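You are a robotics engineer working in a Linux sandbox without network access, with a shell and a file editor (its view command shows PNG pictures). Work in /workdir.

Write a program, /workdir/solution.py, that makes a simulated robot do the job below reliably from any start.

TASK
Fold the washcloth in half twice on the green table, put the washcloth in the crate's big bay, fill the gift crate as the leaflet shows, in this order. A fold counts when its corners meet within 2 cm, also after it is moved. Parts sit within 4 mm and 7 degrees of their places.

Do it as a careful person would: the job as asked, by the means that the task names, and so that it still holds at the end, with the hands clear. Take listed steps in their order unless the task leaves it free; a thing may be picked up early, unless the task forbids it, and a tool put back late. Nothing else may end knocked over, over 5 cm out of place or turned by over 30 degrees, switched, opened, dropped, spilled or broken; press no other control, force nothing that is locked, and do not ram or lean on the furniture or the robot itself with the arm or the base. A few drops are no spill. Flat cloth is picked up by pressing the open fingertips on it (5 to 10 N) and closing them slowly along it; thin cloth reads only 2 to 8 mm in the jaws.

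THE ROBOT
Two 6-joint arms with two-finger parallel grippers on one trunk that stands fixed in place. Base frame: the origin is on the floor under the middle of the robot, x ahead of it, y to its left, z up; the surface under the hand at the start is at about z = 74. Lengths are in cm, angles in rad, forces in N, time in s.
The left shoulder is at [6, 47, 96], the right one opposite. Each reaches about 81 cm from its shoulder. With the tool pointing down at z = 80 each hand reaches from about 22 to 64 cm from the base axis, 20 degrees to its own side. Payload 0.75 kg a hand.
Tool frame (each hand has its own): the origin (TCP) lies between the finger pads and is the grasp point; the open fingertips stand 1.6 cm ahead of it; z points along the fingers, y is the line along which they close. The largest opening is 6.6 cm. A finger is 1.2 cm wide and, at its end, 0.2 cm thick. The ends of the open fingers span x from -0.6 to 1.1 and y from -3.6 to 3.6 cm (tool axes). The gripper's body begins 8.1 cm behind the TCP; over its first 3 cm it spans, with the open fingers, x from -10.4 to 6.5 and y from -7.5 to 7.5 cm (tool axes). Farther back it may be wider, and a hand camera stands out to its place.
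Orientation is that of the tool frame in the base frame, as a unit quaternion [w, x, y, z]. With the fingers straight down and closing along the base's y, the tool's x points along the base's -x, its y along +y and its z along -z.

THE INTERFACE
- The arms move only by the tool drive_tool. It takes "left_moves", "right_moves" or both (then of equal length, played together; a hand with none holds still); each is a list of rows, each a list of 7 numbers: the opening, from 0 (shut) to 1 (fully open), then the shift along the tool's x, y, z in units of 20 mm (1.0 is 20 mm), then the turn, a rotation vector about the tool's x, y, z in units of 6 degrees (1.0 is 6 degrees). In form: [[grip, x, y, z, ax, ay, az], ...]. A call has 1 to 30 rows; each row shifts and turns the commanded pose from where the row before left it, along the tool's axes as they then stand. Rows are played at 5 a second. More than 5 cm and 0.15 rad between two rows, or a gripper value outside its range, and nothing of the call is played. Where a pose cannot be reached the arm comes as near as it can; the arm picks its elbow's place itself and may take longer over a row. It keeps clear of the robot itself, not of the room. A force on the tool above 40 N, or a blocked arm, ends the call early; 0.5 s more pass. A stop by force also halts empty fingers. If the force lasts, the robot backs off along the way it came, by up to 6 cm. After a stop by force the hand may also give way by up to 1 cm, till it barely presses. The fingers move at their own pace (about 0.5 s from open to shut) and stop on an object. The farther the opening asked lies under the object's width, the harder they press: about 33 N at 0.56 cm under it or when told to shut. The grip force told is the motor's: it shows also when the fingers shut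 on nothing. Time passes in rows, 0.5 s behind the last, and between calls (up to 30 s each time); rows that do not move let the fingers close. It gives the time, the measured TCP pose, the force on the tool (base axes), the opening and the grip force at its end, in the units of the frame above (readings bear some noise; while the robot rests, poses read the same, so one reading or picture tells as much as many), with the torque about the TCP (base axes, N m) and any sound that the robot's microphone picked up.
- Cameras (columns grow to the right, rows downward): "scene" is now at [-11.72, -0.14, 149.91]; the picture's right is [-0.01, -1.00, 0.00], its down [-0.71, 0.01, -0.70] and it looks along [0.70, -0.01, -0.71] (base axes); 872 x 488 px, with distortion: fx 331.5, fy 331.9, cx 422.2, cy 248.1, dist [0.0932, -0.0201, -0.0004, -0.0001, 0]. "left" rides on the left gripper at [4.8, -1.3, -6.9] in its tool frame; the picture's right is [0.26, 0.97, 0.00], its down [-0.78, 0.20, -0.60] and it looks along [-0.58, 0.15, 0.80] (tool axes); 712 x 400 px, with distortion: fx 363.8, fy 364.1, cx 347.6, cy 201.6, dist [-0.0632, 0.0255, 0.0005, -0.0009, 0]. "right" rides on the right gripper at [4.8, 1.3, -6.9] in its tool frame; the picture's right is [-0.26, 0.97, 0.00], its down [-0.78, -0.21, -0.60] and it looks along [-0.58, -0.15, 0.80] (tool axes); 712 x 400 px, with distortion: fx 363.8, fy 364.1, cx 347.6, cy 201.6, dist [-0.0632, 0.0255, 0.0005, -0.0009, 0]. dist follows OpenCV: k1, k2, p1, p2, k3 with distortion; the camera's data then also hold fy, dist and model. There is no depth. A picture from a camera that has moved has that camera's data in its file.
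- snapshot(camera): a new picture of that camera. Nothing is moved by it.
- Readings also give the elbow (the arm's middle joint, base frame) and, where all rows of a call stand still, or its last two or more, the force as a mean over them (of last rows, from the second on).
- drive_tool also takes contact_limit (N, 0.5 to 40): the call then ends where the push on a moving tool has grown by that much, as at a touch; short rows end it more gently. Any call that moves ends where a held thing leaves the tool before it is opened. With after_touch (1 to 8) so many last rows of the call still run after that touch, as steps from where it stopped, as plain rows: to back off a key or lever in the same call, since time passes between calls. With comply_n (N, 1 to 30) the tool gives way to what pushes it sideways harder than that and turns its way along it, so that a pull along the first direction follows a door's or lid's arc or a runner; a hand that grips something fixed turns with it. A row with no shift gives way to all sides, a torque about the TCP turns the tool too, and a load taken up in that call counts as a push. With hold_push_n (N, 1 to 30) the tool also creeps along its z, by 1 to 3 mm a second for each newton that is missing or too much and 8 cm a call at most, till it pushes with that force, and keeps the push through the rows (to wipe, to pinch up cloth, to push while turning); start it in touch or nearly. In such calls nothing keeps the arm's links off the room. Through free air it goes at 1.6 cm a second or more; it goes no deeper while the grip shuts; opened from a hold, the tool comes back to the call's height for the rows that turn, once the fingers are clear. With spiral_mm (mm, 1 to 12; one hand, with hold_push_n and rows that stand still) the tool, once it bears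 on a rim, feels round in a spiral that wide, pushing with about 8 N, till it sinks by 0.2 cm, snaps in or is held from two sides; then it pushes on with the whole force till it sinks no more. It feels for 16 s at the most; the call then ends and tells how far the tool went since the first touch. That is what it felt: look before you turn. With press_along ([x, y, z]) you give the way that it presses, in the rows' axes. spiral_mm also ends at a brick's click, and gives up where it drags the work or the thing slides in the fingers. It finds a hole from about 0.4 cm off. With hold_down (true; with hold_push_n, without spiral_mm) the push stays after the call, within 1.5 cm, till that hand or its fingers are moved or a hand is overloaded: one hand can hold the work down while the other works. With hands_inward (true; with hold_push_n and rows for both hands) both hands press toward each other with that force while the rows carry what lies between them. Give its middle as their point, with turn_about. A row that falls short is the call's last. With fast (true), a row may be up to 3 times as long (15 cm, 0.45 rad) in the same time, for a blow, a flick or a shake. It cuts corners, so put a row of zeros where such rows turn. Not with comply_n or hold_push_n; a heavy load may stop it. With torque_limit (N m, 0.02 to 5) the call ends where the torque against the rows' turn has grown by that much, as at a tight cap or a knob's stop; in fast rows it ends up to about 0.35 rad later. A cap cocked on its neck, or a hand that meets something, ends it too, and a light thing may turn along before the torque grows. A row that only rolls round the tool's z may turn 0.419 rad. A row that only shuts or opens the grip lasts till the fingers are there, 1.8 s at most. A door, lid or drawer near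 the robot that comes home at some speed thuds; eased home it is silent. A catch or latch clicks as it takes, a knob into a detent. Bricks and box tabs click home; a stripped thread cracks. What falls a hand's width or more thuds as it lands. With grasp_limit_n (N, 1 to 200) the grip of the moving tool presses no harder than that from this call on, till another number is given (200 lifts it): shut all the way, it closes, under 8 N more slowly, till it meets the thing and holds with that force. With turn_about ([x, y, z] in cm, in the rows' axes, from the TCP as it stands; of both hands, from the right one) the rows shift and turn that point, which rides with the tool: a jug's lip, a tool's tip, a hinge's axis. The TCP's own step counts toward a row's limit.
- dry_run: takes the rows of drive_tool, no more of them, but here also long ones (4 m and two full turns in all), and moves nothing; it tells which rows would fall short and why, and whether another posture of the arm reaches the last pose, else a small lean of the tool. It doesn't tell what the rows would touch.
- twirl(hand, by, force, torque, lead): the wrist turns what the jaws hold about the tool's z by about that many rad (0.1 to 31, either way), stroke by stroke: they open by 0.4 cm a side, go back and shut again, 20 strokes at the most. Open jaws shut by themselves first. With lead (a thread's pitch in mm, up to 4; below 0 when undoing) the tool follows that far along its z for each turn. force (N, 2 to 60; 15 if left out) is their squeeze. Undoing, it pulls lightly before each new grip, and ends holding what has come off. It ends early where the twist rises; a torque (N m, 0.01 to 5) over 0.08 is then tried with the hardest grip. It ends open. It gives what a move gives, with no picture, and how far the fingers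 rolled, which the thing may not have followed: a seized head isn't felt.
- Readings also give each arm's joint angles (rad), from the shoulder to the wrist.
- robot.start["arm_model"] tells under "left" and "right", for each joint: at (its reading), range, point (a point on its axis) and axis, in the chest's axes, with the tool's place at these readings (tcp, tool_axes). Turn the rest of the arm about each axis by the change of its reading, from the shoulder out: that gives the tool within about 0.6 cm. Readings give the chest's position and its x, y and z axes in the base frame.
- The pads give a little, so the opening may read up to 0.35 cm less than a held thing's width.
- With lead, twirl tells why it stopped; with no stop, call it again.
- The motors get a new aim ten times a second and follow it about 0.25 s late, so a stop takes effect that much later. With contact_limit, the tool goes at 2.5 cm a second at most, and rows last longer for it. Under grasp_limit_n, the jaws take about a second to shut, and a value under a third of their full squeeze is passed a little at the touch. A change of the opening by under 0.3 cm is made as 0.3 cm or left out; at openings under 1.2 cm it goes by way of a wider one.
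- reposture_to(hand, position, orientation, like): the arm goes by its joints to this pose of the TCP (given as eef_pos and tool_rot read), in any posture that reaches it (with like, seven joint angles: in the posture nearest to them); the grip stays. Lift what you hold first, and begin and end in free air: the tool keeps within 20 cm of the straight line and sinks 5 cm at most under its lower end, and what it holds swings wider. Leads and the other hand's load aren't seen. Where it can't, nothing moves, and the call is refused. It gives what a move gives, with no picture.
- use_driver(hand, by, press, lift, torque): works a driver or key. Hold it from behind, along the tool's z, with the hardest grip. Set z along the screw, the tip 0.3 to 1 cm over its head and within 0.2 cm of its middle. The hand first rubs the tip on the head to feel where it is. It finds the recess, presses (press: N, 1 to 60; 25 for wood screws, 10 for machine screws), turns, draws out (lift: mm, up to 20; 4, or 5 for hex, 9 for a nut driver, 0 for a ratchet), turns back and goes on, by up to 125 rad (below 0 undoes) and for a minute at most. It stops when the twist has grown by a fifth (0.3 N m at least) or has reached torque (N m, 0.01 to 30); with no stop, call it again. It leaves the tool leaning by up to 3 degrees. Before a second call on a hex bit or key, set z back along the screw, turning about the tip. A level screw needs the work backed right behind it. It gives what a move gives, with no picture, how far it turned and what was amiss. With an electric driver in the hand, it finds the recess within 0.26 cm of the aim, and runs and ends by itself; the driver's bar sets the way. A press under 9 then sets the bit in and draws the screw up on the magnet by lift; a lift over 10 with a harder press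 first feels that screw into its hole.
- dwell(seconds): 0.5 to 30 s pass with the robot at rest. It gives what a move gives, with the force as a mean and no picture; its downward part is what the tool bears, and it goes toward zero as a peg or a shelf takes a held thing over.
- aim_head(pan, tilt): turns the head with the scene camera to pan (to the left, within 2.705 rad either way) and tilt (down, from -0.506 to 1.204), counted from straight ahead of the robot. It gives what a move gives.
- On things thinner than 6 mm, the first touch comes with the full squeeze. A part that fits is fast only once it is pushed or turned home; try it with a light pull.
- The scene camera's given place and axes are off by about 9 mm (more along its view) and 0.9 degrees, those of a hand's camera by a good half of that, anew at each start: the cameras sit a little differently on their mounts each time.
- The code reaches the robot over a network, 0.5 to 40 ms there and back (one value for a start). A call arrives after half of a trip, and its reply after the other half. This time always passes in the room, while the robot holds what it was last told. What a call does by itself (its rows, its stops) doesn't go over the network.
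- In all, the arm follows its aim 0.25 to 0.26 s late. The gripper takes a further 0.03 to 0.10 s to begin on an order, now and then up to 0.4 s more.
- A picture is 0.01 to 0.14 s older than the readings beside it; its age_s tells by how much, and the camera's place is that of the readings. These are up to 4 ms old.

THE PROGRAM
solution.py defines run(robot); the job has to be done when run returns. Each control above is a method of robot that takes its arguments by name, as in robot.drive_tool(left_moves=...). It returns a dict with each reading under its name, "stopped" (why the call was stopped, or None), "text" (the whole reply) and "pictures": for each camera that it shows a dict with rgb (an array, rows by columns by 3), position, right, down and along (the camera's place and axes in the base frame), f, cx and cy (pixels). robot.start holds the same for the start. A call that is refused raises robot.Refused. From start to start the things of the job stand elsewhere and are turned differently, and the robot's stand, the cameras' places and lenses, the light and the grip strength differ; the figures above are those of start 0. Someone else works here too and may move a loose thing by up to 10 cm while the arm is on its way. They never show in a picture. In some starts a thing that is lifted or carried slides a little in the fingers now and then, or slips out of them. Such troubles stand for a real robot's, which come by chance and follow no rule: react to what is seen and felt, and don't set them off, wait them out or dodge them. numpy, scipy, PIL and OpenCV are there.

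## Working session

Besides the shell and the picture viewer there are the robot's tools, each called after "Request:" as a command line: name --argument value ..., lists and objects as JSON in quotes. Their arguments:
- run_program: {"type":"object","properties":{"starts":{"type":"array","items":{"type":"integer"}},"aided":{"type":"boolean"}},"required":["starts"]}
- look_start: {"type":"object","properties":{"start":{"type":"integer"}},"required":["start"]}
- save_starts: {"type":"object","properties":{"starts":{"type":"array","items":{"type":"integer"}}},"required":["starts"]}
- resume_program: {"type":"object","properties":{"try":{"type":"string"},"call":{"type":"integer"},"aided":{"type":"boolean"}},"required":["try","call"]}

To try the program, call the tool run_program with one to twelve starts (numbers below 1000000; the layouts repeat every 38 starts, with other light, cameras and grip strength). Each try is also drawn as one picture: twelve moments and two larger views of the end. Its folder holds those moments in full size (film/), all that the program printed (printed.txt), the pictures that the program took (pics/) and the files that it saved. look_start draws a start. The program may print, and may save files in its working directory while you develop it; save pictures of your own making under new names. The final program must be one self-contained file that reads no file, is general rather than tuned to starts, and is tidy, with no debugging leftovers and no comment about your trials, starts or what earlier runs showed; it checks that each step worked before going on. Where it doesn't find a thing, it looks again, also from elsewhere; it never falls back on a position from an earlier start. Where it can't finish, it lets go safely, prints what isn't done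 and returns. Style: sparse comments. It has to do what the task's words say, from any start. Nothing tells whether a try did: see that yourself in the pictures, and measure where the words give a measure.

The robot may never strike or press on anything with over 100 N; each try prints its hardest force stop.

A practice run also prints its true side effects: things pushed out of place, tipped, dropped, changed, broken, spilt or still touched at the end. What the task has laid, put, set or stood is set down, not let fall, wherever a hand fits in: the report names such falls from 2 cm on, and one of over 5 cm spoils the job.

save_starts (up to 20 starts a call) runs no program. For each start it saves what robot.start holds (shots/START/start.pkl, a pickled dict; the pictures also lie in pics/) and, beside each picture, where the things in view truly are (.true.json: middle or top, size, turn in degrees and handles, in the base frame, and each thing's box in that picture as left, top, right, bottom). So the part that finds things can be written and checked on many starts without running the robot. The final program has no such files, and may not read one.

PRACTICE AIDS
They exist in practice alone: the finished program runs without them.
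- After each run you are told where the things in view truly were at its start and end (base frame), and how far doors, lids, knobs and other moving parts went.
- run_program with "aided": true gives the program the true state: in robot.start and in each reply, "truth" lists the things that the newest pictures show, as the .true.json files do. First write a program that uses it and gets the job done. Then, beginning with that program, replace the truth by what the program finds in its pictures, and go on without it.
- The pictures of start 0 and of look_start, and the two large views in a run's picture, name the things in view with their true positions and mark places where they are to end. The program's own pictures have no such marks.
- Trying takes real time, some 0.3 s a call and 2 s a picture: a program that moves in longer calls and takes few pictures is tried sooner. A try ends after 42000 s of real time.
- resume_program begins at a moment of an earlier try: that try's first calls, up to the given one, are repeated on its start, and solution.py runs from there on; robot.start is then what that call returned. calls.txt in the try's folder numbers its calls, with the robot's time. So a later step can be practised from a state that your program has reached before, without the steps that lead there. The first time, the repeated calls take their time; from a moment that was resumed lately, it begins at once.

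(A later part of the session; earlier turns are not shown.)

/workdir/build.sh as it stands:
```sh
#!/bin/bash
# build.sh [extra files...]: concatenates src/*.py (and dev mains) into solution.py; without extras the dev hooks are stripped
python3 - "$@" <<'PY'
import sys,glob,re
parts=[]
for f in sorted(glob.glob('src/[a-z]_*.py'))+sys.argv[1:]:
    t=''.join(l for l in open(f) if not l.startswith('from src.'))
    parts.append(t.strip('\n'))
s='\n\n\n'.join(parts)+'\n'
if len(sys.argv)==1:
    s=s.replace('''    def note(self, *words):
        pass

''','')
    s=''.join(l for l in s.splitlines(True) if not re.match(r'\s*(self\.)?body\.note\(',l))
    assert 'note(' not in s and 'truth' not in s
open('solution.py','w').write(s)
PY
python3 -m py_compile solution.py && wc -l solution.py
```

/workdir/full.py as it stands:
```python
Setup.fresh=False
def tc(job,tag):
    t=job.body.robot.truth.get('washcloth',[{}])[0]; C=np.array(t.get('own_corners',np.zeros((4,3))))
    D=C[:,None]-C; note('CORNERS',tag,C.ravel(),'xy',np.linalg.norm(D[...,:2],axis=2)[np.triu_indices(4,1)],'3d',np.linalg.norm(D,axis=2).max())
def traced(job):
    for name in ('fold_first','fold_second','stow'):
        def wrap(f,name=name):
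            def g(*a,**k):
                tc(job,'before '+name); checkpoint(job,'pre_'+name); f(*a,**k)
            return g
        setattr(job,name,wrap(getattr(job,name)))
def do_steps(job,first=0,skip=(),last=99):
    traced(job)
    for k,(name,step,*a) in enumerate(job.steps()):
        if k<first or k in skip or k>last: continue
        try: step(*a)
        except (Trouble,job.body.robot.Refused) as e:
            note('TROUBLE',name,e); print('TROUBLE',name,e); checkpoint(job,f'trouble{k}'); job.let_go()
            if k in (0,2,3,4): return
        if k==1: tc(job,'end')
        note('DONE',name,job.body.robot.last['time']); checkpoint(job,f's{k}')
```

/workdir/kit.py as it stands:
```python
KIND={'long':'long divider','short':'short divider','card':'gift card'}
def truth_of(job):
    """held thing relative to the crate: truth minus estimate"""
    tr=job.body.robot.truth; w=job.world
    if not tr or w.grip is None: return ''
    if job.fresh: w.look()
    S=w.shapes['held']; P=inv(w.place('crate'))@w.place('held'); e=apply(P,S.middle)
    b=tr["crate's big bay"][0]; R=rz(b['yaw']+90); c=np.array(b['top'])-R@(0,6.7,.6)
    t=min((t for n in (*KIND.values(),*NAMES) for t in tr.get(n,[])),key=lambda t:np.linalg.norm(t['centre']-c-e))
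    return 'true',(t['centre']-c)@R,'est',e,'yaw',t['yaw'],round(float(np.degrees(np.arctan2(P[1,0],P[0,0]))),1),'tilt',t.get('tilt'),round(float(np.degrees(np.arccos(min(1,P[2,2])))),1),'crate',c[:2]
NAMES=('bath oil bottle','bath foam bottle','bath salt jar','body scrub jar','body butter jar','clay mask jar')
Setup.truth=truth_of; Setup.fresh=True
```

```bash
cd /workdir; cat lg.sh; ./lg.sh 079 "DROPPED|TROUBLE|found|edges|clamp|stands|DONE|rate|entered|seat|STOPPED|left grip|Trace|Error" 260
```

```text
#!/bin/bash
# lg.sh RUN [pattern]: short view of logs
for f in runs/$1*/log.txt; do echo "== $f"; grep -E "${2:-TROUBLE|STOPPED|REFUSED|CORNERS|DONE|wide|placed|seated|Error|line [0-9]}" $f | cut -c1-${3:-170}; done
== runs/079_start119/log.txt
094 left grip 1.00 -7.90 [ 0.01  0.13  0.1  -0.   -0.   -0.  ] 0.18
095 drawn 0.18 (true [ 1.7 66.7  7.4] est [ 1.72 66.73  7.36] yaw -64.00 -64.70 tilt 0 0.20 crate [ 38.3 -35. ])
101 clamp right None [-0.02  0.03  0.11  0.   -0.01 -0.  ] 0.18 (true [-4.4 35.8  8. ] est [-4.36 35.82  8.06] yaw -90.00 -90.20 tilt 0 0.80 crate [ 38.3 -35. ])
105 observe crate None 0.98 0.02 [-0.01 -0.    0.01 -0.    0.   -0.  ]
105 observe crate right 0.96 0.31 [ 0.06 -0.04 -0.03 -0.    0.   -0.  ]
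105 hover (true [ -0.2 -10.   10.2] est [ -0.13 -10.04  10.4 ] yaw -180.00 -179.70 tilt 6 5.70 crate [ 38.3 -35. ])
108 DROPPED (((38.20 -45.10 76.70) -180.00 0) ((34.50 32.60 76.50) -64.00 0) ((30.50 30.60 76.50) -64.00 0) ((37.10 22.30 77.20) -64.00 0))
110 stands True 0.06 (true [ -0.1 -10.1   2.7] est [ -0.11 -10.17   2.64] yaw -180.00 180.00 tilt 0 0.00 crate [ 38.3 -35. ])
110 DONE the long divider 154.80
115 left grip 1.00 -5.00 [ 0.03 -0.04  0.05 -0.01  0.    0.  ] 0.18
116 drawn 0.18 (true [-3.9 67.8  7.5] est [-3.71 67.89  7.46] yaw -64.00 -63.80 tilt 1 0.80 crate [ 38.3 -35. ])
123 clamp right None [-0.08  0.    0.06  0.   -0.    0.01] 0.18 (true [-4.1 38.   7.9] est [-4.04 38.01  7.95] yaw -90.00 -90.20 tilt 0 0.50 crate [ 38.3 -35. ])
129 DROPPED (((38.20 -45.10 76.70) -180.00 0) ((34.30 -2.10 74.10) -120.00 90) ((30.50 30.60 76.50) -64.00 0) ((37.10 22.30 77.20) -64.00 0))
132 stands False 0.00 (true [ -0.1 -10.1   2.7] est [  3.25 -10.1    2.7 ] yaw -180.00 -90.00 tilt 0 0.00 crate [ 38.3 -35. ])
134 observe crate None 0.96 0.01 [-0. -0.  0. -0.  0.  0.]
137 rate [32.18 -0.95 74.13] 0.89 2.23
137 rate [35.82 -3.05 74.13] 0.98 180.74
137 found [[-0.5  -0.86 -0.  ] [-0.01  0.01  1.  ] [-0.86  0.5  -0.01] [35.91 -2.87 74.11]] 0.08 (true [-4.  32.9  0.1] est [-3.99 32.89  0.08] yaw -120.00 -120.40 tilt 90 90.80 crate [ 38.3 -35. ])
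147 edges [-0.39  0.17  0.09 -0.01 -0.01  0.01] 4.08
149 edges lifted 4.08 (true [-4.  32.8  3.9] est [-4.02 32.87  0.14] yaw -121.00 -120.40 tilt 90 90.00 crate [ 38.3 -35. ])
154 clamp right None [ 0.05 -0.05  0.05  0.    0.01  0.  ] 0.18 (true [-2.3 35.  12.8] est [-2.11 35.05 12.58] yaw -16.00 -14.90 tilt 30 30.40 crate [ 38.3 -35. ])
159 observe crate None 0.94 0.01 [ 0.  0.  0. -0.  0.  0.]
159 observe crate right 0.81 3.93 [ 0.15 -0.19 -0.1  -0.   -0.    0.  ]
159 hover (true [  3.3 -10.3  10.6] est [  3.26 -10.38  10.68] yaw -90.00 -90.40 tilt 8 7.90 crate [ 38.3 -35. ])
166 STOPPED drive_tool stopped in row 7 (right hand): the force on the tool changed by as much as was asked; the commanded pose now lies on the row's line, as far along as the tool got
166 entered None [-0.8  -0.14 -1.92  0.01 -0.01 -0.  ] [-1.6 -0.6  3.6] (true [  3.4 -10.2   4.7] est [  3.42 -10.22   4.7 ] yaw -89.00 -90.10 tilt 3 0.60 crate [ 38.3 -35. ])
168 observe crate None 0.95 0.01 [ 0.    0.01 -0.    0.    0.    0.  ]
168 observe crate right 0.83 0.99 [ 0.05 -0.05 -0.08 -0.   -0.   -0.  ]
168 seat True 2.07
173 observe crate None 0.93 0.20 [ 0.02  0.04 -0.    0.   -0.    0.  ]
173 observe crate right 0.86 2.01 [-0.02 -0.01 -0.09 -0.   -0.    0.  ]
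173 hover (true [  3.3 -10.2  10.5] est [  3.27 -10.33  10.55] yaw -90.00 -90.10 tilt 11 10.40 crate [ 38.3 -35. ])
182 entered None [-0.03 -0.03 -0.26  0.   -0.   -0.  ] [-0.8 -0.4  9. ] (true [  3.2 -10.1   2.8] est [  3.29 -10.17   2.86] yaw -90.00 -90.00 tilt 1 0.30 crate [ 38.3 -35. ])
184 observe crate None 0.94 0.22 [ 0.02  0.04 -0.01  0.    0.    0.  ]
184 observe crate right 0.73 0.48 [-0.03 -0.08 -0.05 -0.   -0.    0.  ]
184 seat True 0.15
186 stands True 0.04 (true [  3.3 -10.1   2.7] est [  3.28 -10.09   2.68] yaw -90.00 -90.00 tilt 0 0.20 crate [ 38.3 -35. ])
186 DONE the first short divider 262.00
192 left grip -1.00 -1.60 [ 0.14  0.06 -0.01 -0.    0.01  0.  ] 0.23
193 drawn 0.23 (true [-7.7 65.5  7.2] est [-7.58 65.58  7.17] yaw -64.00 115.60 tilt 1 0.40 crate [ 38.3 -35. ])
200 clamp right None [-0.04 -0.05  0.04  0.    0.   -0.  ] 0.18 (true [-4.  38.4  7.8] est [-3.91 38.35  7.86] yaw 90.00 -90.00 tilt 1 0.60 crate [ 38.3 -35. ])
204 observe crate None 0.95 0.13 [ 0.01  0.03 -0.    0.   -0.    0.  ]
204 observe crate right 0.77 0.91 [ 0.06  0.02  0.03 -0.   -0.    0.  ]
204 hover (true [ -3.1 -10.4  10.6] est [ -3.14 -10.43  10.71] yaw 90.00 -89.80 tilt 9 8.40 crate [ 38.3 -35. ])
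207 DROPPED (((38.40 -45.10 76.70) -180.00 0) ((41.60 -45.00 76.70) -90.00 0) ((35.20 -45.10 76.70) 90.00 0) ((37.20 22.30 77.20) -64.00 0))
209 stands True 0.06 (true [ -3.1 -10.1   2.7] est [ -3.15 -10.1    2.7 ] yaw 90.00 -89.80 tilt 0 0.20 crate [ 38.3 -35. ])
209 DONE the second short divider 295.90
214 left grip 1.00 -2.20 [-0.09  0.01  0.04  0.    0.    0.  ] 0.08
215 drawn 0.08 (true [-1.3 57.1  8. ] est [-1.2  57.09  7.97] yaw -64.00 -64.60 tilt 1 0.40 crate [ 38.3 -35. ])
219 DROPPED (((38.40 -45.10 76.70) -180.00 0) ((41.60 -45.00 76.70) -90.00 0) ((35.20 -45.10 76.70) 90.00 0) ((30.50 1.60 74.10) -91.00 90))
222 observe crate None 0.95 0.20 [ 0.02  0.03 -0.01  0.    0.    0.  ]
225 rate [27.4   2.15 74.08] 0.81 4.00
225 rate [30.05 -0.8  74.08] 0.67 33.03
225 rate [33.    1.85 74.08] 0.81 83.39
225 rate [30.35  4.8  74.08] 0.66 41.77
225 found [[-0.01 -1.    0.  ] [-0.    0.    1.  ] [-1.    0.01 -0.  ] [33.13  1.84 74.1 ]] 0.03 (true [-7.8 36.6  0.1] est [-7.7  36.58  0.09] yaw -91.00 -90.70 tilt 90 90.20 crate [ 38.3 -35. ])
235 edges [-0.26 -0.17  0.03  0.   -0.01  0.01] 4.89
237 edges lifted 4.89 (true [-8.  36.4  3.8] est [-7.75 36.58  0.08] yaw -91.00 -90.70 tilt 90 90.00 crate [ 38.3 -35. ])
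244 clamp right None [ 0.04  0.01  0.02  0.   -0.    0.01] 0.08 (true [-2.  34.9 12.8] est [-1.94 35.26 12.22] yaw 15.00 -164.90 tilt 32 30.70 crate [ 38.3 -35. ])
248 gauged (true [-4.6 36.1  9.2] est [-4.47 35.97  9.1 ] yaw 90.00 -89.80 tilt 40 40.20 crate [ 38.3 -35. ])
251 observe crate None 0.94 0.17 [ 0.02  0.02  0.01  0.   -0.    0.  ]
251 observe crate right 1.00 0.15 [ 0.07  0.03  0.04  0.   -0.    0.  ]
251 hover (true [-10.8   6.2  10.5] est [-10.83   6.    10.4 ] yaw 90.00 -90.70 tilt 13 12.50 crate [ 38.3 -35. ])
255 STOPPED drive_tool stopped in row 4 (right hand): the force on the tool changed by as much as was asked; the commanded pose now lies on the row's line, as far along as the tool got
255 entered None [-0.35 -0.02 -0.25  0.   -0.01  0.  ] [-1.9 -2.   6.5] (true [-10.39   5.82   4.9 ] est [-10.28   6.29   4.81] yaw 90.00 -90.20 tilt 0 0.60 crate [ 38.28 -34.6 ])
257 stands True 0.11 (true [-10.29   5.82   4.  ] est [-10.31   5.94   3.95] yaw 89.00 -90.20 tilt 0 0.40 crate [ 38.28 -34.6 ])
257 DONE the gift card 377.00
259 DONE clearing the hands 381.30
```

View /workdir/runs/079_start119/film.png

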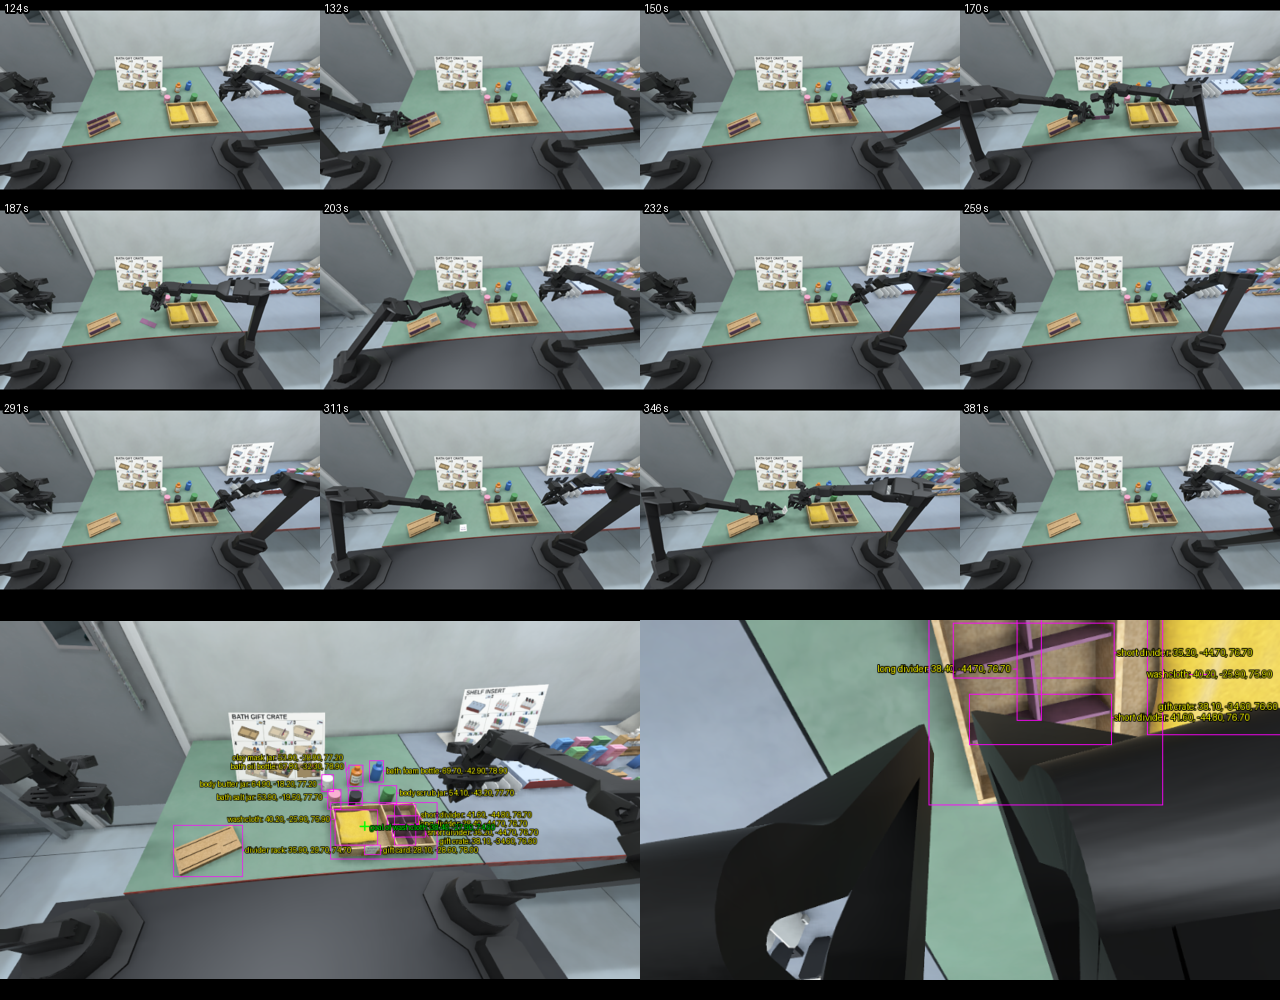

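```bash
cd /workdir; cat lab2.py m35.py t48.py; ./build.sh spy.py kit.py full.py lab2.py m35.py
```

```text
def rel(job,tag,T=None,look=True):
    if look: job.world.look()
    t=job.body.robot.truth.get('washcloth',[{}])[0]; C=np.array(t.get('own_corners',np.zeros((4,3))))
    C=apply(inv(job.world.place('crate') if T is None else T),C); D=C[:,None]-C
    C=C[np.argsort(C[:,2])] if tag.startswith('!') else C
    note('REL',tag,C[0],'top',C[1]-C[0],'3rd',C[2]-C[0],'2nd',C[3]-C[0],'xy',np.linalg.norm(D[...,:2],axis=2).max(),'3d',np.linalg.norm(D,axis=2).max(),'w',job.right.width)
    return C
def fold2(self,outline,pts,dx=0.4):
    arm = self.right
    T, Q = squared(outline)
    row = Q[:, 0].max() - 6.7
    (right, _), (_, left), middle = ends(Q, row), ends(Q, row - 3, 2.5), np.mean(ends(Q, row + 4))
    pinch, lean, drawn = self.second_plan(T, row, right, middle)
    if self.pinch({arm: pinch}, outline, 5.4, 0.9, 7, 0.53) and not self.sweep({arm: fold_way(drawn, row, right, middle, lean)[:1]}):
        T = T @ followed(Q, apply(inv(T), self.outline(outline[0, 2] - TABLE, bare=True)))
        stop = 2 * middle - right - 4.65
        note('frame',row,right,middle,left,stop); rel(self,'start',T,False)
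        for dy,h,roll,look in pts:
            self.sweep({arm:[edge_pose(T,row+dx,stop+dy,h,roll,lean)]})
            if look:
                Q = apply(inv(T), self.outline(1.2, bare=True))
                crease, end = ends(Q[Q[:, 1] < middle + 4], row + 0.5, 2)[0], ends(Q, row - 3, 2.5)[1]
                note('crease',(dy,h),crease-middle,end-left,'net',crease-middle-end+left); rel(self,'at',T,False)
    self.release(arm, 5.0, 1); rel(self,'released',T)
    self.park(); Q=apply(inv(T),self.outline(1.2,bare=True)); rel(self,'parked',T,False)
    note('crease after',ends(Q,row+.5,2),ends(Q,row-3,2.5),ends(Q,row+4,1.5))
def stow2(self, outline, pts, side=-0.6, wide=6.4):
    arm, world = self.right, self.world
    T, Q = squared(outline); crate=world.place('crate'); lean=5
    pinch = crease_pinch(T, 0, ends(Q, 0)[0], lean)
    rel(self,'before',None,False)
    if not self.pinch({arm: pinch}, outline, 6.5, 1.6, 7, 0.7): return note('missed')
    rel(self,'pinched')
    for x,y,h,roll in pts:
        self.sweep({arm:[edge_pose(crate,x,y,h,roll,lean)]}); rel(self,f'y{y} h{h}')
    self.release(arm, wide, side); rel(self,'released')
def square(self, ys, x=2.5, h=0.9, lean=-15):
    arm, crate = self.right, self.world.place('crate')
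    P=lambda y,h,l=lean: crate@tip_pose(vec(x,y,h),facing(90,l))
    arm.opening=5.5
    self.travel({arm:P(ys[0]+1,7.5)}); self.body.settle({arm:P(ys[0]+1,7.5)},.2)
    self.sweep({arm:[P(ys[0],4),P(ys[0],h)]},.8); rel(self,'down')
    for y in ys[1:]:
        self.sweep({arm:[P(y,h)]},.4); rel(self,f'push {y}')
    self.sweep({arm:[P(ys[-1]-1,h+.3),P(ys[-1]-1,8)]},1); rel(self,'up')
    self.park(); rel(self,'end')
def stow3(self, outline, opening=6.5, bunch=1.6, heights=(.6,.8), rolls=(8,12), push=7, end_roll=8, ys=(6.4,)):
    arm, world = self.right, self.world
    T, Q = squared(outline); crate=world.place('crate'); lean=5
    pinch = edge_pinch(T, 0, ends(Q, 0)[0], lean, opening, bunch, heights, rolls)
    rel(self,'before',None,False)
    if not self.pinch({arm: pinch}, outline, opening, bunch, push, 0.7): return note('missed')
    rel(self,'pinched')
    P=lambda y,h,roll:edge_pose(crate,1.4,y,h,roll,lean)
    self.sweep({arm:[P(22,7.3,10),P(14.1,7.3,5),P(11,5.6,5)]})
    note('lag',ends(apply(inv(crate), self.outline(5.2)), 7, 3)[1]); rel(self,'rim',None,False)
    self.sweep({arm:[P(8.5,4.3,5)]},1.0)
    for y in ys: self.sweep({arm:[P(y,1.9,end_roll)]},1.0); rel(self,f'y{y}')
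    self.release(arm, 6.4, -1); rel(self,'released')
@guarded
def run(robot):
    job=Job(robot); rl=job.release
    def release(arm,o,s):
        if o>6: rel(job,'held')
        rl(arm,o,s)
    job.release=release
    do_steps(job,last=1); rel(job,'end',None,False)
import glob,re,numpy as np,sys
np.set_printoptions(precision=1,suppress=True,linewidth=200)
for f in sorted(glob.glob('runs/*/log.txt')):
    if f[5:8]<(sys.argv[1] if len(sys.argv)>1 else '0'): continue
    t=open(f).read(); g=lambda k:[np.array(m.split(),float).reshape(4,3) for m in re.findall(r'CORNERS '+k+r' \[([^\]]*)\]',t)]
    if not g('before fold_first') or not g('before fold_second'): continue
    C0=g('before fold_first')[0][:,:2]; d=C0-C0.mean(0); o=[np.argmax(d@k) for k in ((-1,1),(-1,1*1),(1,-1),(1,1))]
    o=[np.argmax(d@k) for k in ((-1,1),(1,1),(1,-1),(-1,-1))]
    C=g('before fold_second')[-1][o,:2]; y=(C[0]+C[1]-C[2]-C[3]); y/=np.linalg.norm(y); R=np.array([(y[1],-y[0]),y])
    mx=lambda C:round(float(np.linalg.norm(C[:,None,:2]-C[:,:2],axis=2).max()),2)
    s=f[5:18]+' strip '+str(R@(C[1]-C[0]))+str(R@(C[2]-C[3]))
    for k in ('before stow','end'):
        if g(k): C=g(k)[-1][o]; s+=f' |{k[-4:]} '+' '.join(str((R if k!='end' else np.eye(2))@(c-C[0])[:2]) for c in C[1:])+f' {mx(C)}'
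    print(s,' off',re.findall(r'off middle \[([^\]]*)\]',t))
2414 solution.py
```

Request:
run_program --starts '[38,39,48,65]' --aided true

```text
start 38: the program ran to its end; ended at 145 s after 93 calls; force stops 0; side effects: none; picture: runs/080_start38/film.png
truly, at the start (base frame, cm): washcloth middle [48.6, 6.9, 74.4], its own corners [[33.4, 21.1, 74.3], [34.1, -8.1, 74.3], [63.3, -7.2, 74.4], [63.1, 21.8, 74.3]], 98% lying open; green table top [65.5, -3.0, 74.0], turned -90.0 degrees; crate's big bay top [38.3, -23.3, 74.6], turned -90.0 degrees; long divider middle [42.2, 31.2, 76.5], turned -108.0 degrees; short divider middle [38.9, 35.6, 76.5], turned -108.0 degrees; short divider middle [34.6, 37.0, 76.5], turned -108.0 degrees; gift card middle [33.6, 26.4, 77.2], turned -108.0 degrees; bath oil bottle middle [68.2, -17.7, 78.9], turned -158.0 degrees; bath foam bottle middle [60.1, -37.6, 78.9], turned 52.0 degrees; bath salt jar middle [54.5, -25.8, 77.7], turned -105.0 degrees; body scrub jar middle [79.7, -38.3, 77.7], turned 30.0 degrees; body butter jar middle [56.4, -52.3, 77.2], turned 41.0 degrees; clay mask jar middle [55.2, -18.2, 77.2], turned -180.0 degrees; gift crate middle [38.0, -30.0, 76.6], turned -90.0 degrees; divider rack middle [37.9, 32.6, 74.7], turned -108.0 degrees
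truly, at the end (base frame, cm): washcloth middle [40.0, -21.5, 76.2], its own corners [[46.1, -14.3, 77.4], [46.4, -16.4, 76.8], [46.3, -14.8, 76.6], [46.7, -15.2, 75.6]], 23% lying open; green table top [65.5, -3.0, 74.0], turned -90.0 degrees; crate's big bay top [38.3, -23.8, 74.6], turned -90.0 degrees; long divider middle [42.2, 31.2, 76.5], turned -108.0 degrees; short divider middle [38.9, 35.6, 76.5], turned -108.0 degrees; short divider middle [34.6, 37.0, 76.5], turned -108.0 degrees; gift card middle [33.6, 26.4, 77.2], turned -108.0 degrees; bath oil bottle middle [68.2, -17.7, 78.9], turned -158.0 degrees; bath foam bottle middle [60.1, -37.6, 78.9], turned 52.0 degrees; bath salt jar middle [54.5, -25.8, 77.7], turned -105.0 degrees; body scrub jar middle [79.7, -38.3, 77.7], turned 30.0 degrees; body butter jar middle [56.4, -52.3, 77.2], turned 41.0 degrees; clay mask jar middle [55.2, -18.2, 77.2], turned -180.0 degrees; divider rack middle [37.9, 32.6, 74.7], turned -108.0 degrees; gift crate middle [38.0, -30.5, 76.6], turned -90.0 degrees

start 39: the program ran to its end; ended at 149 s after 92 calls; force stops 0; side effects: none; picture: runs/080_start39/film.png
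truly, at the start (base frame, cm): washcloth middle [42.2, 5.2, 74.4], its own corners [[27.4, 20.0, 74.3], [27.2, -9.4, 74.3], [56.5, -9.3, 74.4], [57.2, 19.6, 74.3]], 100% lying open; green table top [65.5, -3.0, 74.0], turned -90.0 degrees; crate's big bay top [38.3, -23.3, 74.6], turned -90.0 degrees; long divider middle [45.6, 32.4, 76.5], turned -94.0 degrees; short divider middle [41.3, 36.0, 76.5], turned -94.0 degrees; short divider middle [36.8, 36.3, 76.5], turned -94.0 degrees; gift card middle [38.3, 25.7, 77.2], turned -94.0 degrees; bath oil bottle middle [66.1, -30.2, 78.9], turned -20.0 degrees; bath foam bottle middle [55.2, -48.0, 78.9], turned 92.0 degrees; bath salt jar middle [75.2, -31.2, 77.7], turned 9.0 degrees; body scrub jar middle [67.7, -40.3, 77.7], turned 106.0 degrees; body butter jar middle [62.2, -20.0, 77.2], turned 94.0 degrees; clay mask jar middle [67.8, -52.2, 77.2], turned 135.0 degrees; lane divider middle [61.0, -80.5, 76.9], turned -90.0 degrees; lane divider middle [61.0, -85.5, 76.9], turned -90.0 degrees; divider rack middle [41.1, 32.8, 74.7], turned -94.0 degrees
truly, at the end (base frame, cm): washcloth middle [39.9, -21.9, 75.9], its own corners [[45.9, -14.8, 74.9], [46.2, -15.6, 76.7], [46.6, -14.4, 76.1], [47.4, -14.4, 75.4]], 26% lying open; green table top [65.5, -3.0, 74.0], turned -90.0 degrees; crate's big bay top [38.3, -23.9, 74.6], turned -90.0 degrees; long divider middle [45.6, 32.4, 76.5], turned -94.0 degrees; short divider middle [41.3, 36.0, 76.5], turned -94.0 degrees; short divider middle [36.8, 36.3, 76.5], turned -94.0 degrees; gift card middle [38.3, 25.7, 77.2], turned -94.0 degrees; bath oil bottle middle [66.1, -30.2, 78.9], turned -20.0 degrees; bath foam bottle middle [55.2, -48.0, 78.9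], turned 92.0 degrees; bath salt jar middle [75.2, -31.2, 77.7], turned 9.0 degrees; body scrub jar middle [67.7, -40.3, 77.7], turned 106.0 degrees; body butter jar middle [62.2, -20.0, 77.2], turned 94.0 degrees; clay mask jar middle [67.8, -52.2, 77.2], turned 135.0 degrees; gift crate middle [38.0, -30.6, 76.6], turned -90.0 degrees; divider rack middle [41.1, 32.8, 74.7], turned -94.0 degrees

start 48: the program ran to its end; ended at 146 s after 86 calls; force stops 0; side effects: none; picture: runs/080_start48/film.png
truly, at the start (base frame, cm): washcloth middle [47.7, 7.1, 74.4], its own corners [[33.0, 21.8, 74.3], [32.8, -7.6, 74.3], [62.1, -7.4, 74.4], [62.5, 21.6, 74.3]], 99% lying open; green table top [65.5, -3.0, 74.0], turned -90.0 degrees; crate's big bay top [38.3, -23.3, 74.6], turned -90.0 degrees; long divider middle [44.6, 31.0, 76.5], turned -108.0 degrees; short divider middle [41.3, 35.4, 76.5], turned -108.0 degrees; short divider middle [37.1, 36.8, 76.5], turned -108.0 degrees; gift card middle [36.0, 26.2, 77.2], turned -108.0 degrees; bath oil bottle middle [61.0, -31.3, 78.9], turned -81.0 degrees; bath foam bottle middle [68.8, -22.4, 78.9], turned -72.0 degrees; bath salt jar middle [57.5, -16.3, 77.7], turned -69.0 degrees; body scrub jar middle [61.5, -44.0, 77.7], turned -80.0 degrees; body butter jar middle [72.8, -34.3, 77.2], turned 57.0 degrees; clay mask jar middle [53.5, -24.6, 77.2], turned 78.0 degrees; gift crate middle [38.0, -30.0, 76.6], turned -90.0 degrees; divider rack middle [40.3, 32.4, 74.7], turned -108.0 degrees
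truly, at the end (base frame, cm): washcloth middle [39.9, -21.4, 76.1], its own corners [[44.1, -14.3, 75.5], [47.2, -15.3, 77.9], [47.4, -14.4, 77.9], [46.1, -14.3, 76.6]], 26% lying open; green table top [65.5, -3.0, 74.0], turned -90.0 degrees; crate's big bay top [38.3, -23.9, 74.6], turned -90.0 degrees; long divider middle [42.6, 18.0, 76.5], turned -122.0 degrees; short divider middle [40.8, 22.9, 76.5], turned -122.0 degrees; short divider middle [37.0, 25.3, 76.5], turned -122.0 degrees; gift card middle [33.5, 15.2, 77.2], turned -122.0 degrees; bath oil bottle middle [61.0, -31.3, 78.9], turned -81.0 degrees; bath foam bottle middle [68.8, -22.4, 78.9], turned -72.0 degrees; bath salt jar middle [57.5, -16.3, 77.7], turned -69.0 degrees; body scrub jar middle [61.5, -44.0, 77.7], turned -80.0 degrees; body butter jar middle [72.8, -34.3, 77.2], turned 57.0 degrees; clay mask jar middle [53.5, -24.6, 77.2], turned 78.0 degrees; gift crate middle [38.0, -30.6, 76.6], turned -90.0 degrees; divider rack middle [38.9, 20.2, 74.7], turned -122.0 degrees

start 65: the program ran to its end; ended at 145 s after 92 calls; force stops 0; side effects: none; picture: runs/080_start65/film.png
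truly, at the start (base frame, cm): washcloth middle [46.8, 6.9, 74.4], its own corners [[32.2, 21.8, 74.3], [31.7, -7.6, 74.3], [60.9, -7.8, 74.4], [61.8, 21.2, 74.3]], 99% lying open; green table top [65.5, -3.0, 74.0], turned -90.0 degrees; crate's big bay top [38.3, -23.3, 74.6], turned -90.0 degrees; long divider middle [49.5, 31.2, 76.5], turned -108.0 degrees; short divider middle [46.2, 35.6, 76.5], turned -108.0 degrees; short divider middle [41.9, 37.0, 76.5], turned -108.0 degrees; gift card middle [40.9, 26.4, 77.2], turned -108.0 degrees; bath oil bottle middle [65.8, -50.3, 78.9], turned 148.0 degrees; bath foam bottle middle [66.1, -8.0, 78.9], turned 111.0 degrees; bath salt jar middle [56.0, -38.0, 77.7], turned 125.0 degrees; body scrub jar middle [79.1, -39.1, 77.7], turned 106.0 degrees; body butter jar middle [62.8, -26.6, 77.2], turned 171.0 degrees; clay mask jar middle [61.7, -18.3, 77.2], turned -77.0 degrees; gift crate middle [38.0, -30.0, 76.6], turned -90.0 degrees; divider rack middle [45.2, 32.6, 74.7], turned -108.0 degrees
truly, at the end (base frame, cm): washcloth middle [39.5, -22.5, 76.0], its own corners [[45.9, -16.1, 74.9], [46.1, -16.7, 76.7], [47.1, -16.3, 76.2], [47.2, -15.2, 75.6]], 25% lying open; green table top [65.5, -3.0, 74.0], turned -90.0 degrees; crate's big bay top [38.3, -24.6, 74.6], turned -90.0 degrees; long divider middle [49.5, 31.2, 76.5], turned -108.0 degrees; short divider middle [46.2, 35.6, 76.5], turned -108.0 degrees; short divider middle [41.9, 37.0, 76.5], turned -108.0 degrees; gift card middle [40.9, 26.4, 77.2], turned -108.0 degrees; bath oil bottle middle [65.8, -50.3, 78.9], turned 148.0 degrees; bath foam bottle middle [66.1, -8.0, 78.9], turned 111.0 degrees; bath salt jar middle [56.0, -38.0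, 77.7], turned 125.0 degrees; body scrub jar middle [79.1, -39.1, 77.7], turned 106.0 degrees; body butter jar middle [62.8, -26.6, 77.2], turned 171.0 degrees; clay mask jar middle [61.7, -18.3, 77.2], turned -77.0 degrees; gift crate middle [38.0, -31.3, 76.6], turned -90.0 degrees; divider rack middle [45.2, 32.6, 74.7], turned -108.0 degrees
```

```bash
cd /workdir; python3 t48.py 080; ./lg.sh 080 "cloth \[|crease|trailing|REL|TROUBLE|STOPPED|drawn|pinch|lifted|wide|CORNERS" 250
```

```text
080_start38/l strip [1.2 1.2][1.  1.1] |stow [1.3 0.9] [0.5 1.8] [0.1 0.3] 1.87 |end [ 0.6 -0.9] [ 0.2 -0.5] [ 0.3 -2.1] 2.12  off ['0.02 0.36']
080_start39/l strip [1.5 1.1][0.8 1.1] |stow [1.5 1. ] [0.2 1.3] [-0.4 -0. ] 2.15 |end [1.5 0.4] [0.7 0.4] [ 0.3 -0.8] 1.7  off ['0.37 0.01']
080_start48/l strip [3.3 1.3][0.9 1.1] |stow [1.9 1.2] [3.  1.9] [2.3 0.9] 3.56 |end [2. 0.] [ 3.3 -0.1] [ 3.1 -1. ] 3.3  off ['0.06 0.08']
080_start65/l strip [1.1 0.9][0.8 1.1] |stow [1.  1.1] [0.7 0.9] [-1.7 -0.1] 2.95 |end [1.3 0.9] [ 1.2 -0.2] [ 0.2 -0.6] 1.86  off ['0.1 0.3']
== runs/080_start38/log.txt
007 wide 0.30 1.00 5.01 (1.00 4.97)
007 wide 1 1.00 4.97 (1.00 4.70)
022 cloth [48.81  6.93] [30.69 29.47]
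022 CORNERS before fold_first [33.4 21.1 74.3 34.1 -8.1 74.3 63.3 -7.2 74.4 63.1 21.8 74.3] xy [29.21 41.17 29.71 29.21 41.65 29.  ] 3d 41.65
027 cloth [48.8   6.93] [30.68 29.46]
027 CORNERS before fold_first [33.4 21.1 74.3 34.1 -8.1 74.3 63.3 -7.2 74.4 63.1 21.8 74.3] xy [29.21 41.17 29.71 29.21 41.65 29.  ] 3d 41.65
035 pinch None (([-0.45  0.89  0.04] 0.42) ([-0.93 -0.43  0.38] 0.46))
038 lifted None (0.38 0.38)
046 cloth [42.08  5.52] [15.52 31.05]
046 CORNERS before fold_second [47.6 19.6 74.3 47.7 -9.9 74.4 48.7 -8.8 74.7 48.8 20.8 74.8] xy [29.5  28.42  1.7   1.49 30.72 29.6 ] 3d 30.72
053 pinch None (([-0.71  0.26  0.16] 0.80))
055 lifted None (0.68)
057 drawn [-0.03  2.56  0.    0.    0.   -0.05] 1.06 -15.44 0.08
059 crease high -0.60 15.04
061 crease high -0.59
063 crease high -0.50
071 cloth [42.65  6.16] [16.32 15.93]
071 CORNERS before stow [48.2 12.3 74.3 48.3 12.6 76.2 48.7 14.1 75.4 49.5 13.2 74.8] xy [0.32 1.87 1.58 1.55 1.34 1.2 ] 3d 2.17
080 pinch None (([-1.09  1.26  0.61] 1.44))
082 lifted None (1.33)
087 trailing [ 8.08 28.61  1.3 ] 20.83
089 REL held [ 8.17 16.16  3.4 ] top [-0.69 -1.8  -0.6 ] 3rd [ 0.2 -0.5 -0.8] 2nd [ 0.61 -0.9  -1.8 ] xy 1.93 3d 2.10 w 1.22
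093 cloth [ 40.63 -21.64] [16.95 14.75]
093 CORNERS end [ 46.1 -14.3  77.4  46.4 -16.4  76.8  46.3 -14.8  76.6  46.7 -15.2  75.6] xy [2.12 0.54 1.08 1.6  1.24 0.57] 3d 2.20
093 REL end [ 8.17 16.16  3.4 ] top [ 0.31 -2.1  -0.6 ] 3rd [ 0.2 -0.5 -0.8] 2nd [ 0.61 -0.9  -1.8 ] xy 2.12 3d 2.20 w 6.38
== runs/080_start39/log.txt
012 wide 0.30 0.74 0.32 (0.76 0.46)
022 cloth [42.11  5.08] [30.65 29.64]
022 CORNERS before fold_first [27.4 20.  74.3 27.2 -9.4 74.3 56.5 -9.3 74.4 57.2 19.6 74.3] xy [29.4  41.3  29.8  29.3  41.73 28.91] 3d 41.73
027 cloth [42.11  5.08] [30.65 29.64]
027 CORNERS before fold_first [27.4 20.  74.3 27.2 -9.4 74.3 56.5 -9.3 74.4 57.2 19.6 74.3] xy [29.4  41.3  29.8  29.3  41.73 28.91] 3d 41.73
035 pinch None (([-0.52  0.84  0.  ] 0.37) ([-0.73 -0.46  0.16] 0.37))
038 lifted None (0.37 0.37)
046 cloth [38.91  5.54] [15.52 31.21]
046 CORNERS before fold_second [44.9 19.7 74.3 44.4 -9.9 74.4 45.2 -8.8 74.8 46.4 20.8 74.7] xy [29.6  28.5   1.86  1.36 30.77 29.62] 3d 30.77
055 pinch None (([-1.06  0.56  0.12] 0.70))
057 lifted None (0.67)
059 drawn [ 0.1   2.18  0.    0.    0.   -0.04] 1.06 -15.46 0.02
061 crease high -0.59 15.14
063 crease high -0.45
071 cloth [39.19  6.81] [16.07 15.78]
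071 CORNERS before stow [45.4 13.4 74.3 45.  13.4 76.2 45.6 14.7 75.4 46.9 14.4 74.7] xy [0.4  1.32 1.8  1.43 2.15 1.33] 3d 2.62
079 pinch None (([-0.79  1.13  0.49] 1.29))
081 lifted None (1.26)
086 trailing [ 8.62 29.05  1.3 ] 20.47
088 REL held [ 8.  15.9  0.9] top [-0.1 -0.9  1.8] 3rd [0.7 0.4 1.2] 2nd [1.4 0.4 0.5] xy 1.98 3d 2.37 w 1.18
092 cloth [ 40.5  -22.54] [16.94 15.53]
092 CORNERS end [ 45.9 -14.8  74.9  46.2 -15.6  76.7  46.6 -14.4  76.1  47.4 -14.4  75.4] xy [0.85 0.81 1.55 1.26 1.7  0.8 ] 3d 2.14
092 REL end [ 8.  15.9  0.9] top [ 0.3 -0.8  1.8] 3rd [0.7 0.4 1.2] 2nd [1.5 0.4 0.5] xy 1.70 3d 2.14 w 6.36
== runs/080_start48/log.txt
009 wide 0.30 0.74 2.19 (0.74 2.07)
012 wide 0.30 0.71 1.65 (0.71 0.56)
015 wide 0.30 0.70 3.10 (0.62 0.78)
022 cloth [48.29  7.06] [30.54 29.93]
022 CORNERS before fold_first [33.  21.8 74.3 32.8 -7.6 74.3 62.1 -7.4 74.4 62.5 21.6 74.3] xy [29.4  41.22 29.5  29.3  41.65 29.  ] 3d 41.65
027 cloth [48.28  7.15] [30.54 30.08]
027 CORNERS before fold_first [33.  21.8 74.3 32.8 -7.6 74.3 62.1 -7.4 74.4 62.5 21.6 74.3] xy [29.4  41.22 29.5  29.3  41.65 29.  ] 3d 41.65
034 pinch None (([-0.42  0.76 -0.04] 0.51) ([-0.87 -0.28  0.26] 0.57))
037 lifted None (0.46 0.51)
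044 wide 0.30 0.16 0.11 (0.16 0.48)
044 wide 1 0.16 0.11 (0.32 19.78)
044 wide 0.30 0.63 0.37 (0.63 0.36)
044 wide 1 0.63 0.37 (0.63 0.30)
045 cloth [38.57  5.35] [15.25 30.82]
045 CORNERS before fold_second [40.  19.4 74.4 44.3 -9.6 74.4 45.1 -8.4 74.8 43.1 21.  74.3] xy [29.32 28.26  3.49  1.44 30.62 29.47] 3d 30.62
052 pinch None (([-0.19  0.52 -0.  ] 0.70))
054 lifted None (0.70)
056 drawn [-1.47  4.97  0.    0.    0.   -0.12] 0.93 -15.32 0.00
058 crease high -1.70 nan
060 crease high -1.36
062 crease high -0.54
065 wide 0.30 0.39 13.12 (0.56 12.12)
065 wide 1 0.39 13.12 (0.57 1.26)
065 wide 0.30 0.57 0.19 (0.58 0.18)
065 wide 1 0.57 0.19 (0.58 0.12)
066 cloth [38.47 10.67] [17.01 16.1 ]
066 CORNERS before stow [41.6 16.7 74.3 43.8 17.8 76.2 44.4 18.9 74.5 43.4 18.1 74.3] xy [2.46 3.56 2.28 1.25 0.5  1.28] 3d 3.57
073 pinch None (([-0.96  1.07  0.36] 1.16))
075 lifted None (1.11)
080 trailing [ 8.11 28.62  1.3 ] 18.81
082 REL held [ 5.68 16.27  1.6 ] top [ 2.9 -0.8  2.4] 3rd [ 3.3 -0.1  2.3] 2nd [2.  0.  1.1] xy 3.30 3d 4.02 w 1.08
085 wide 0.30 0.23 1.31 (0.29 3.97)
085 wide 1 0.23 1.31 (0.64 25.30)
085 wide 0.30 0.64 0.16 (0.64 0.15)
085 wide 1 0.64 0.16 (0.64 0.11)
086 cloth [ 41.24 -21.9 ] [19.17 14.81]
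086 CORNERS end [ 44.1 -14.3  75.5  47.2 -15.3  77.9  47.4 -14.4  77.9  46.1 -14.3  76.6] xy [3.26 3.3  2.   0.92 1.49 1.3 ] 3d 4.08
086 REL end [ 5.7  16.26  1.5 ] top [ 3.1 -1.   2.4] 3rd [ 3.3 -0.1  2.4] 2nd [ 2.  -0.   1.1] xy 3.30 3d 4.08 w 6.37
== runs/080_start65/log.txt
007 wide 0.30 1.00 7.06 (1.00 7.01)
007 wide 1 1.00 7.01 (1.00 6.71)
009 wide 0.30 0.73 5.57 (0.73 5.04)
012 wide 0.30 0.64 0.61 (0.64 1.07)
012 wide 1 0.64 0.61 (0.64 1.23)
015 wide 0.30 0.61 1.01 (0.62 2.11)
015 wide 1 0.61 1.01 (0.62 1.81)
022 cloth [46.94  6.98] [30.66 29.55]
022 CORNERS before fold_first [32.2 21.8 74.3 31.7 -7.6 74.3 60.9 -7.8 74.4 61.8 21.2 74.3] xy [29.4  41.23 29.61 29.2  41.66 29.01] 3d 41.66
027 cloth [46.95  6.99] [30.65 29.55]
027 CORNERS before fold_first [32.2 21.8 74.3 31.7 -7.6 74.3 60.9 -7.8 74.4 61.8 21.2 74.3] xy [29.4  41.23 29.61 29.2  41.66 29.01] 3d 41.66
034 pinch None (([-0.56  0.92  0.03] 0.37) ([-0.75 -0.46  0.21] 0.39))
037 lifted None (0.37 0.38)
045 cloth [39.23  5.12] [15.57 31.18]
045 CORNERS before fold_second [ 45.1  19.2  74.3  44.4 -10.6  74.4  45.2  -9.5  74.9  46.2  20.1  74.8] xy [29.81 28.7   1.42  1.36 30.75 29.62] 3d 30.76
050 cloth [38.89  5.11] [15.48 30.91]
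050 CORNERS before fold_second [ 45.1  19.2  74.3  44.4 -10.6  74.4  45.2  -9.5  74.9  46.2  20.1  74.8] xy [29.81 28.7   1.42  1.36 30.75 29.62] 3d 30.76
057 pinch None (([-0.24  0.16  0.04] 0.71))
059 lifted None (0.70)
061 drawn [ 1.03  2.31  0.    0.    0.   -0.03] 1.04 -15.37 -0.02
063 crease high -0.19 15.05
073 cloth [40.9   8.51] [16.28 15.43]
073 CORNERS before stow [46.2 15.3 74.3 44.5 15.2 76.4 46.9 16.2 75.4 47.2 16.4 74.8] xy [1.7  1.14 1.49 2.6  2.95 0.36] 3d 3.36
079 pinch None (([-1.07  1.02  0.31] 1.45))
081 lifted None (1.38)
086 trailing [ 8.77 26.61  1.3 ] 17.23
088 REL held [ 7.71 14.91  0.9 ] top [-0.1 -0.4  1.8] 3rd [ 1.1  -0.11  1.3 ] 2nd [1.31 0.99 0.7 ] xy 1.98 3d 2.26 w 1.35
092 cloth [ 40.51 -22.6 ] [16.68 15.04]
092 CORNERS end [ 45.9 -16.1  74.9  46.1 -16.7  76.7  47.1 -16.3  76.2  47.2 -15.2  75.6] xy [0.63 1.22 1.58 1.08 1.86 1.1 ] 3d 2.16
092 REL end [ 7.71 14.91  0.9 ] top [ 0.19 -0.6   1.8 ] 3rd [ 1.2  -0.21  1.3 ] 2nd [1.31 0.89 0.7 ] xy 1.86 3d 2.16 w 6.42
```

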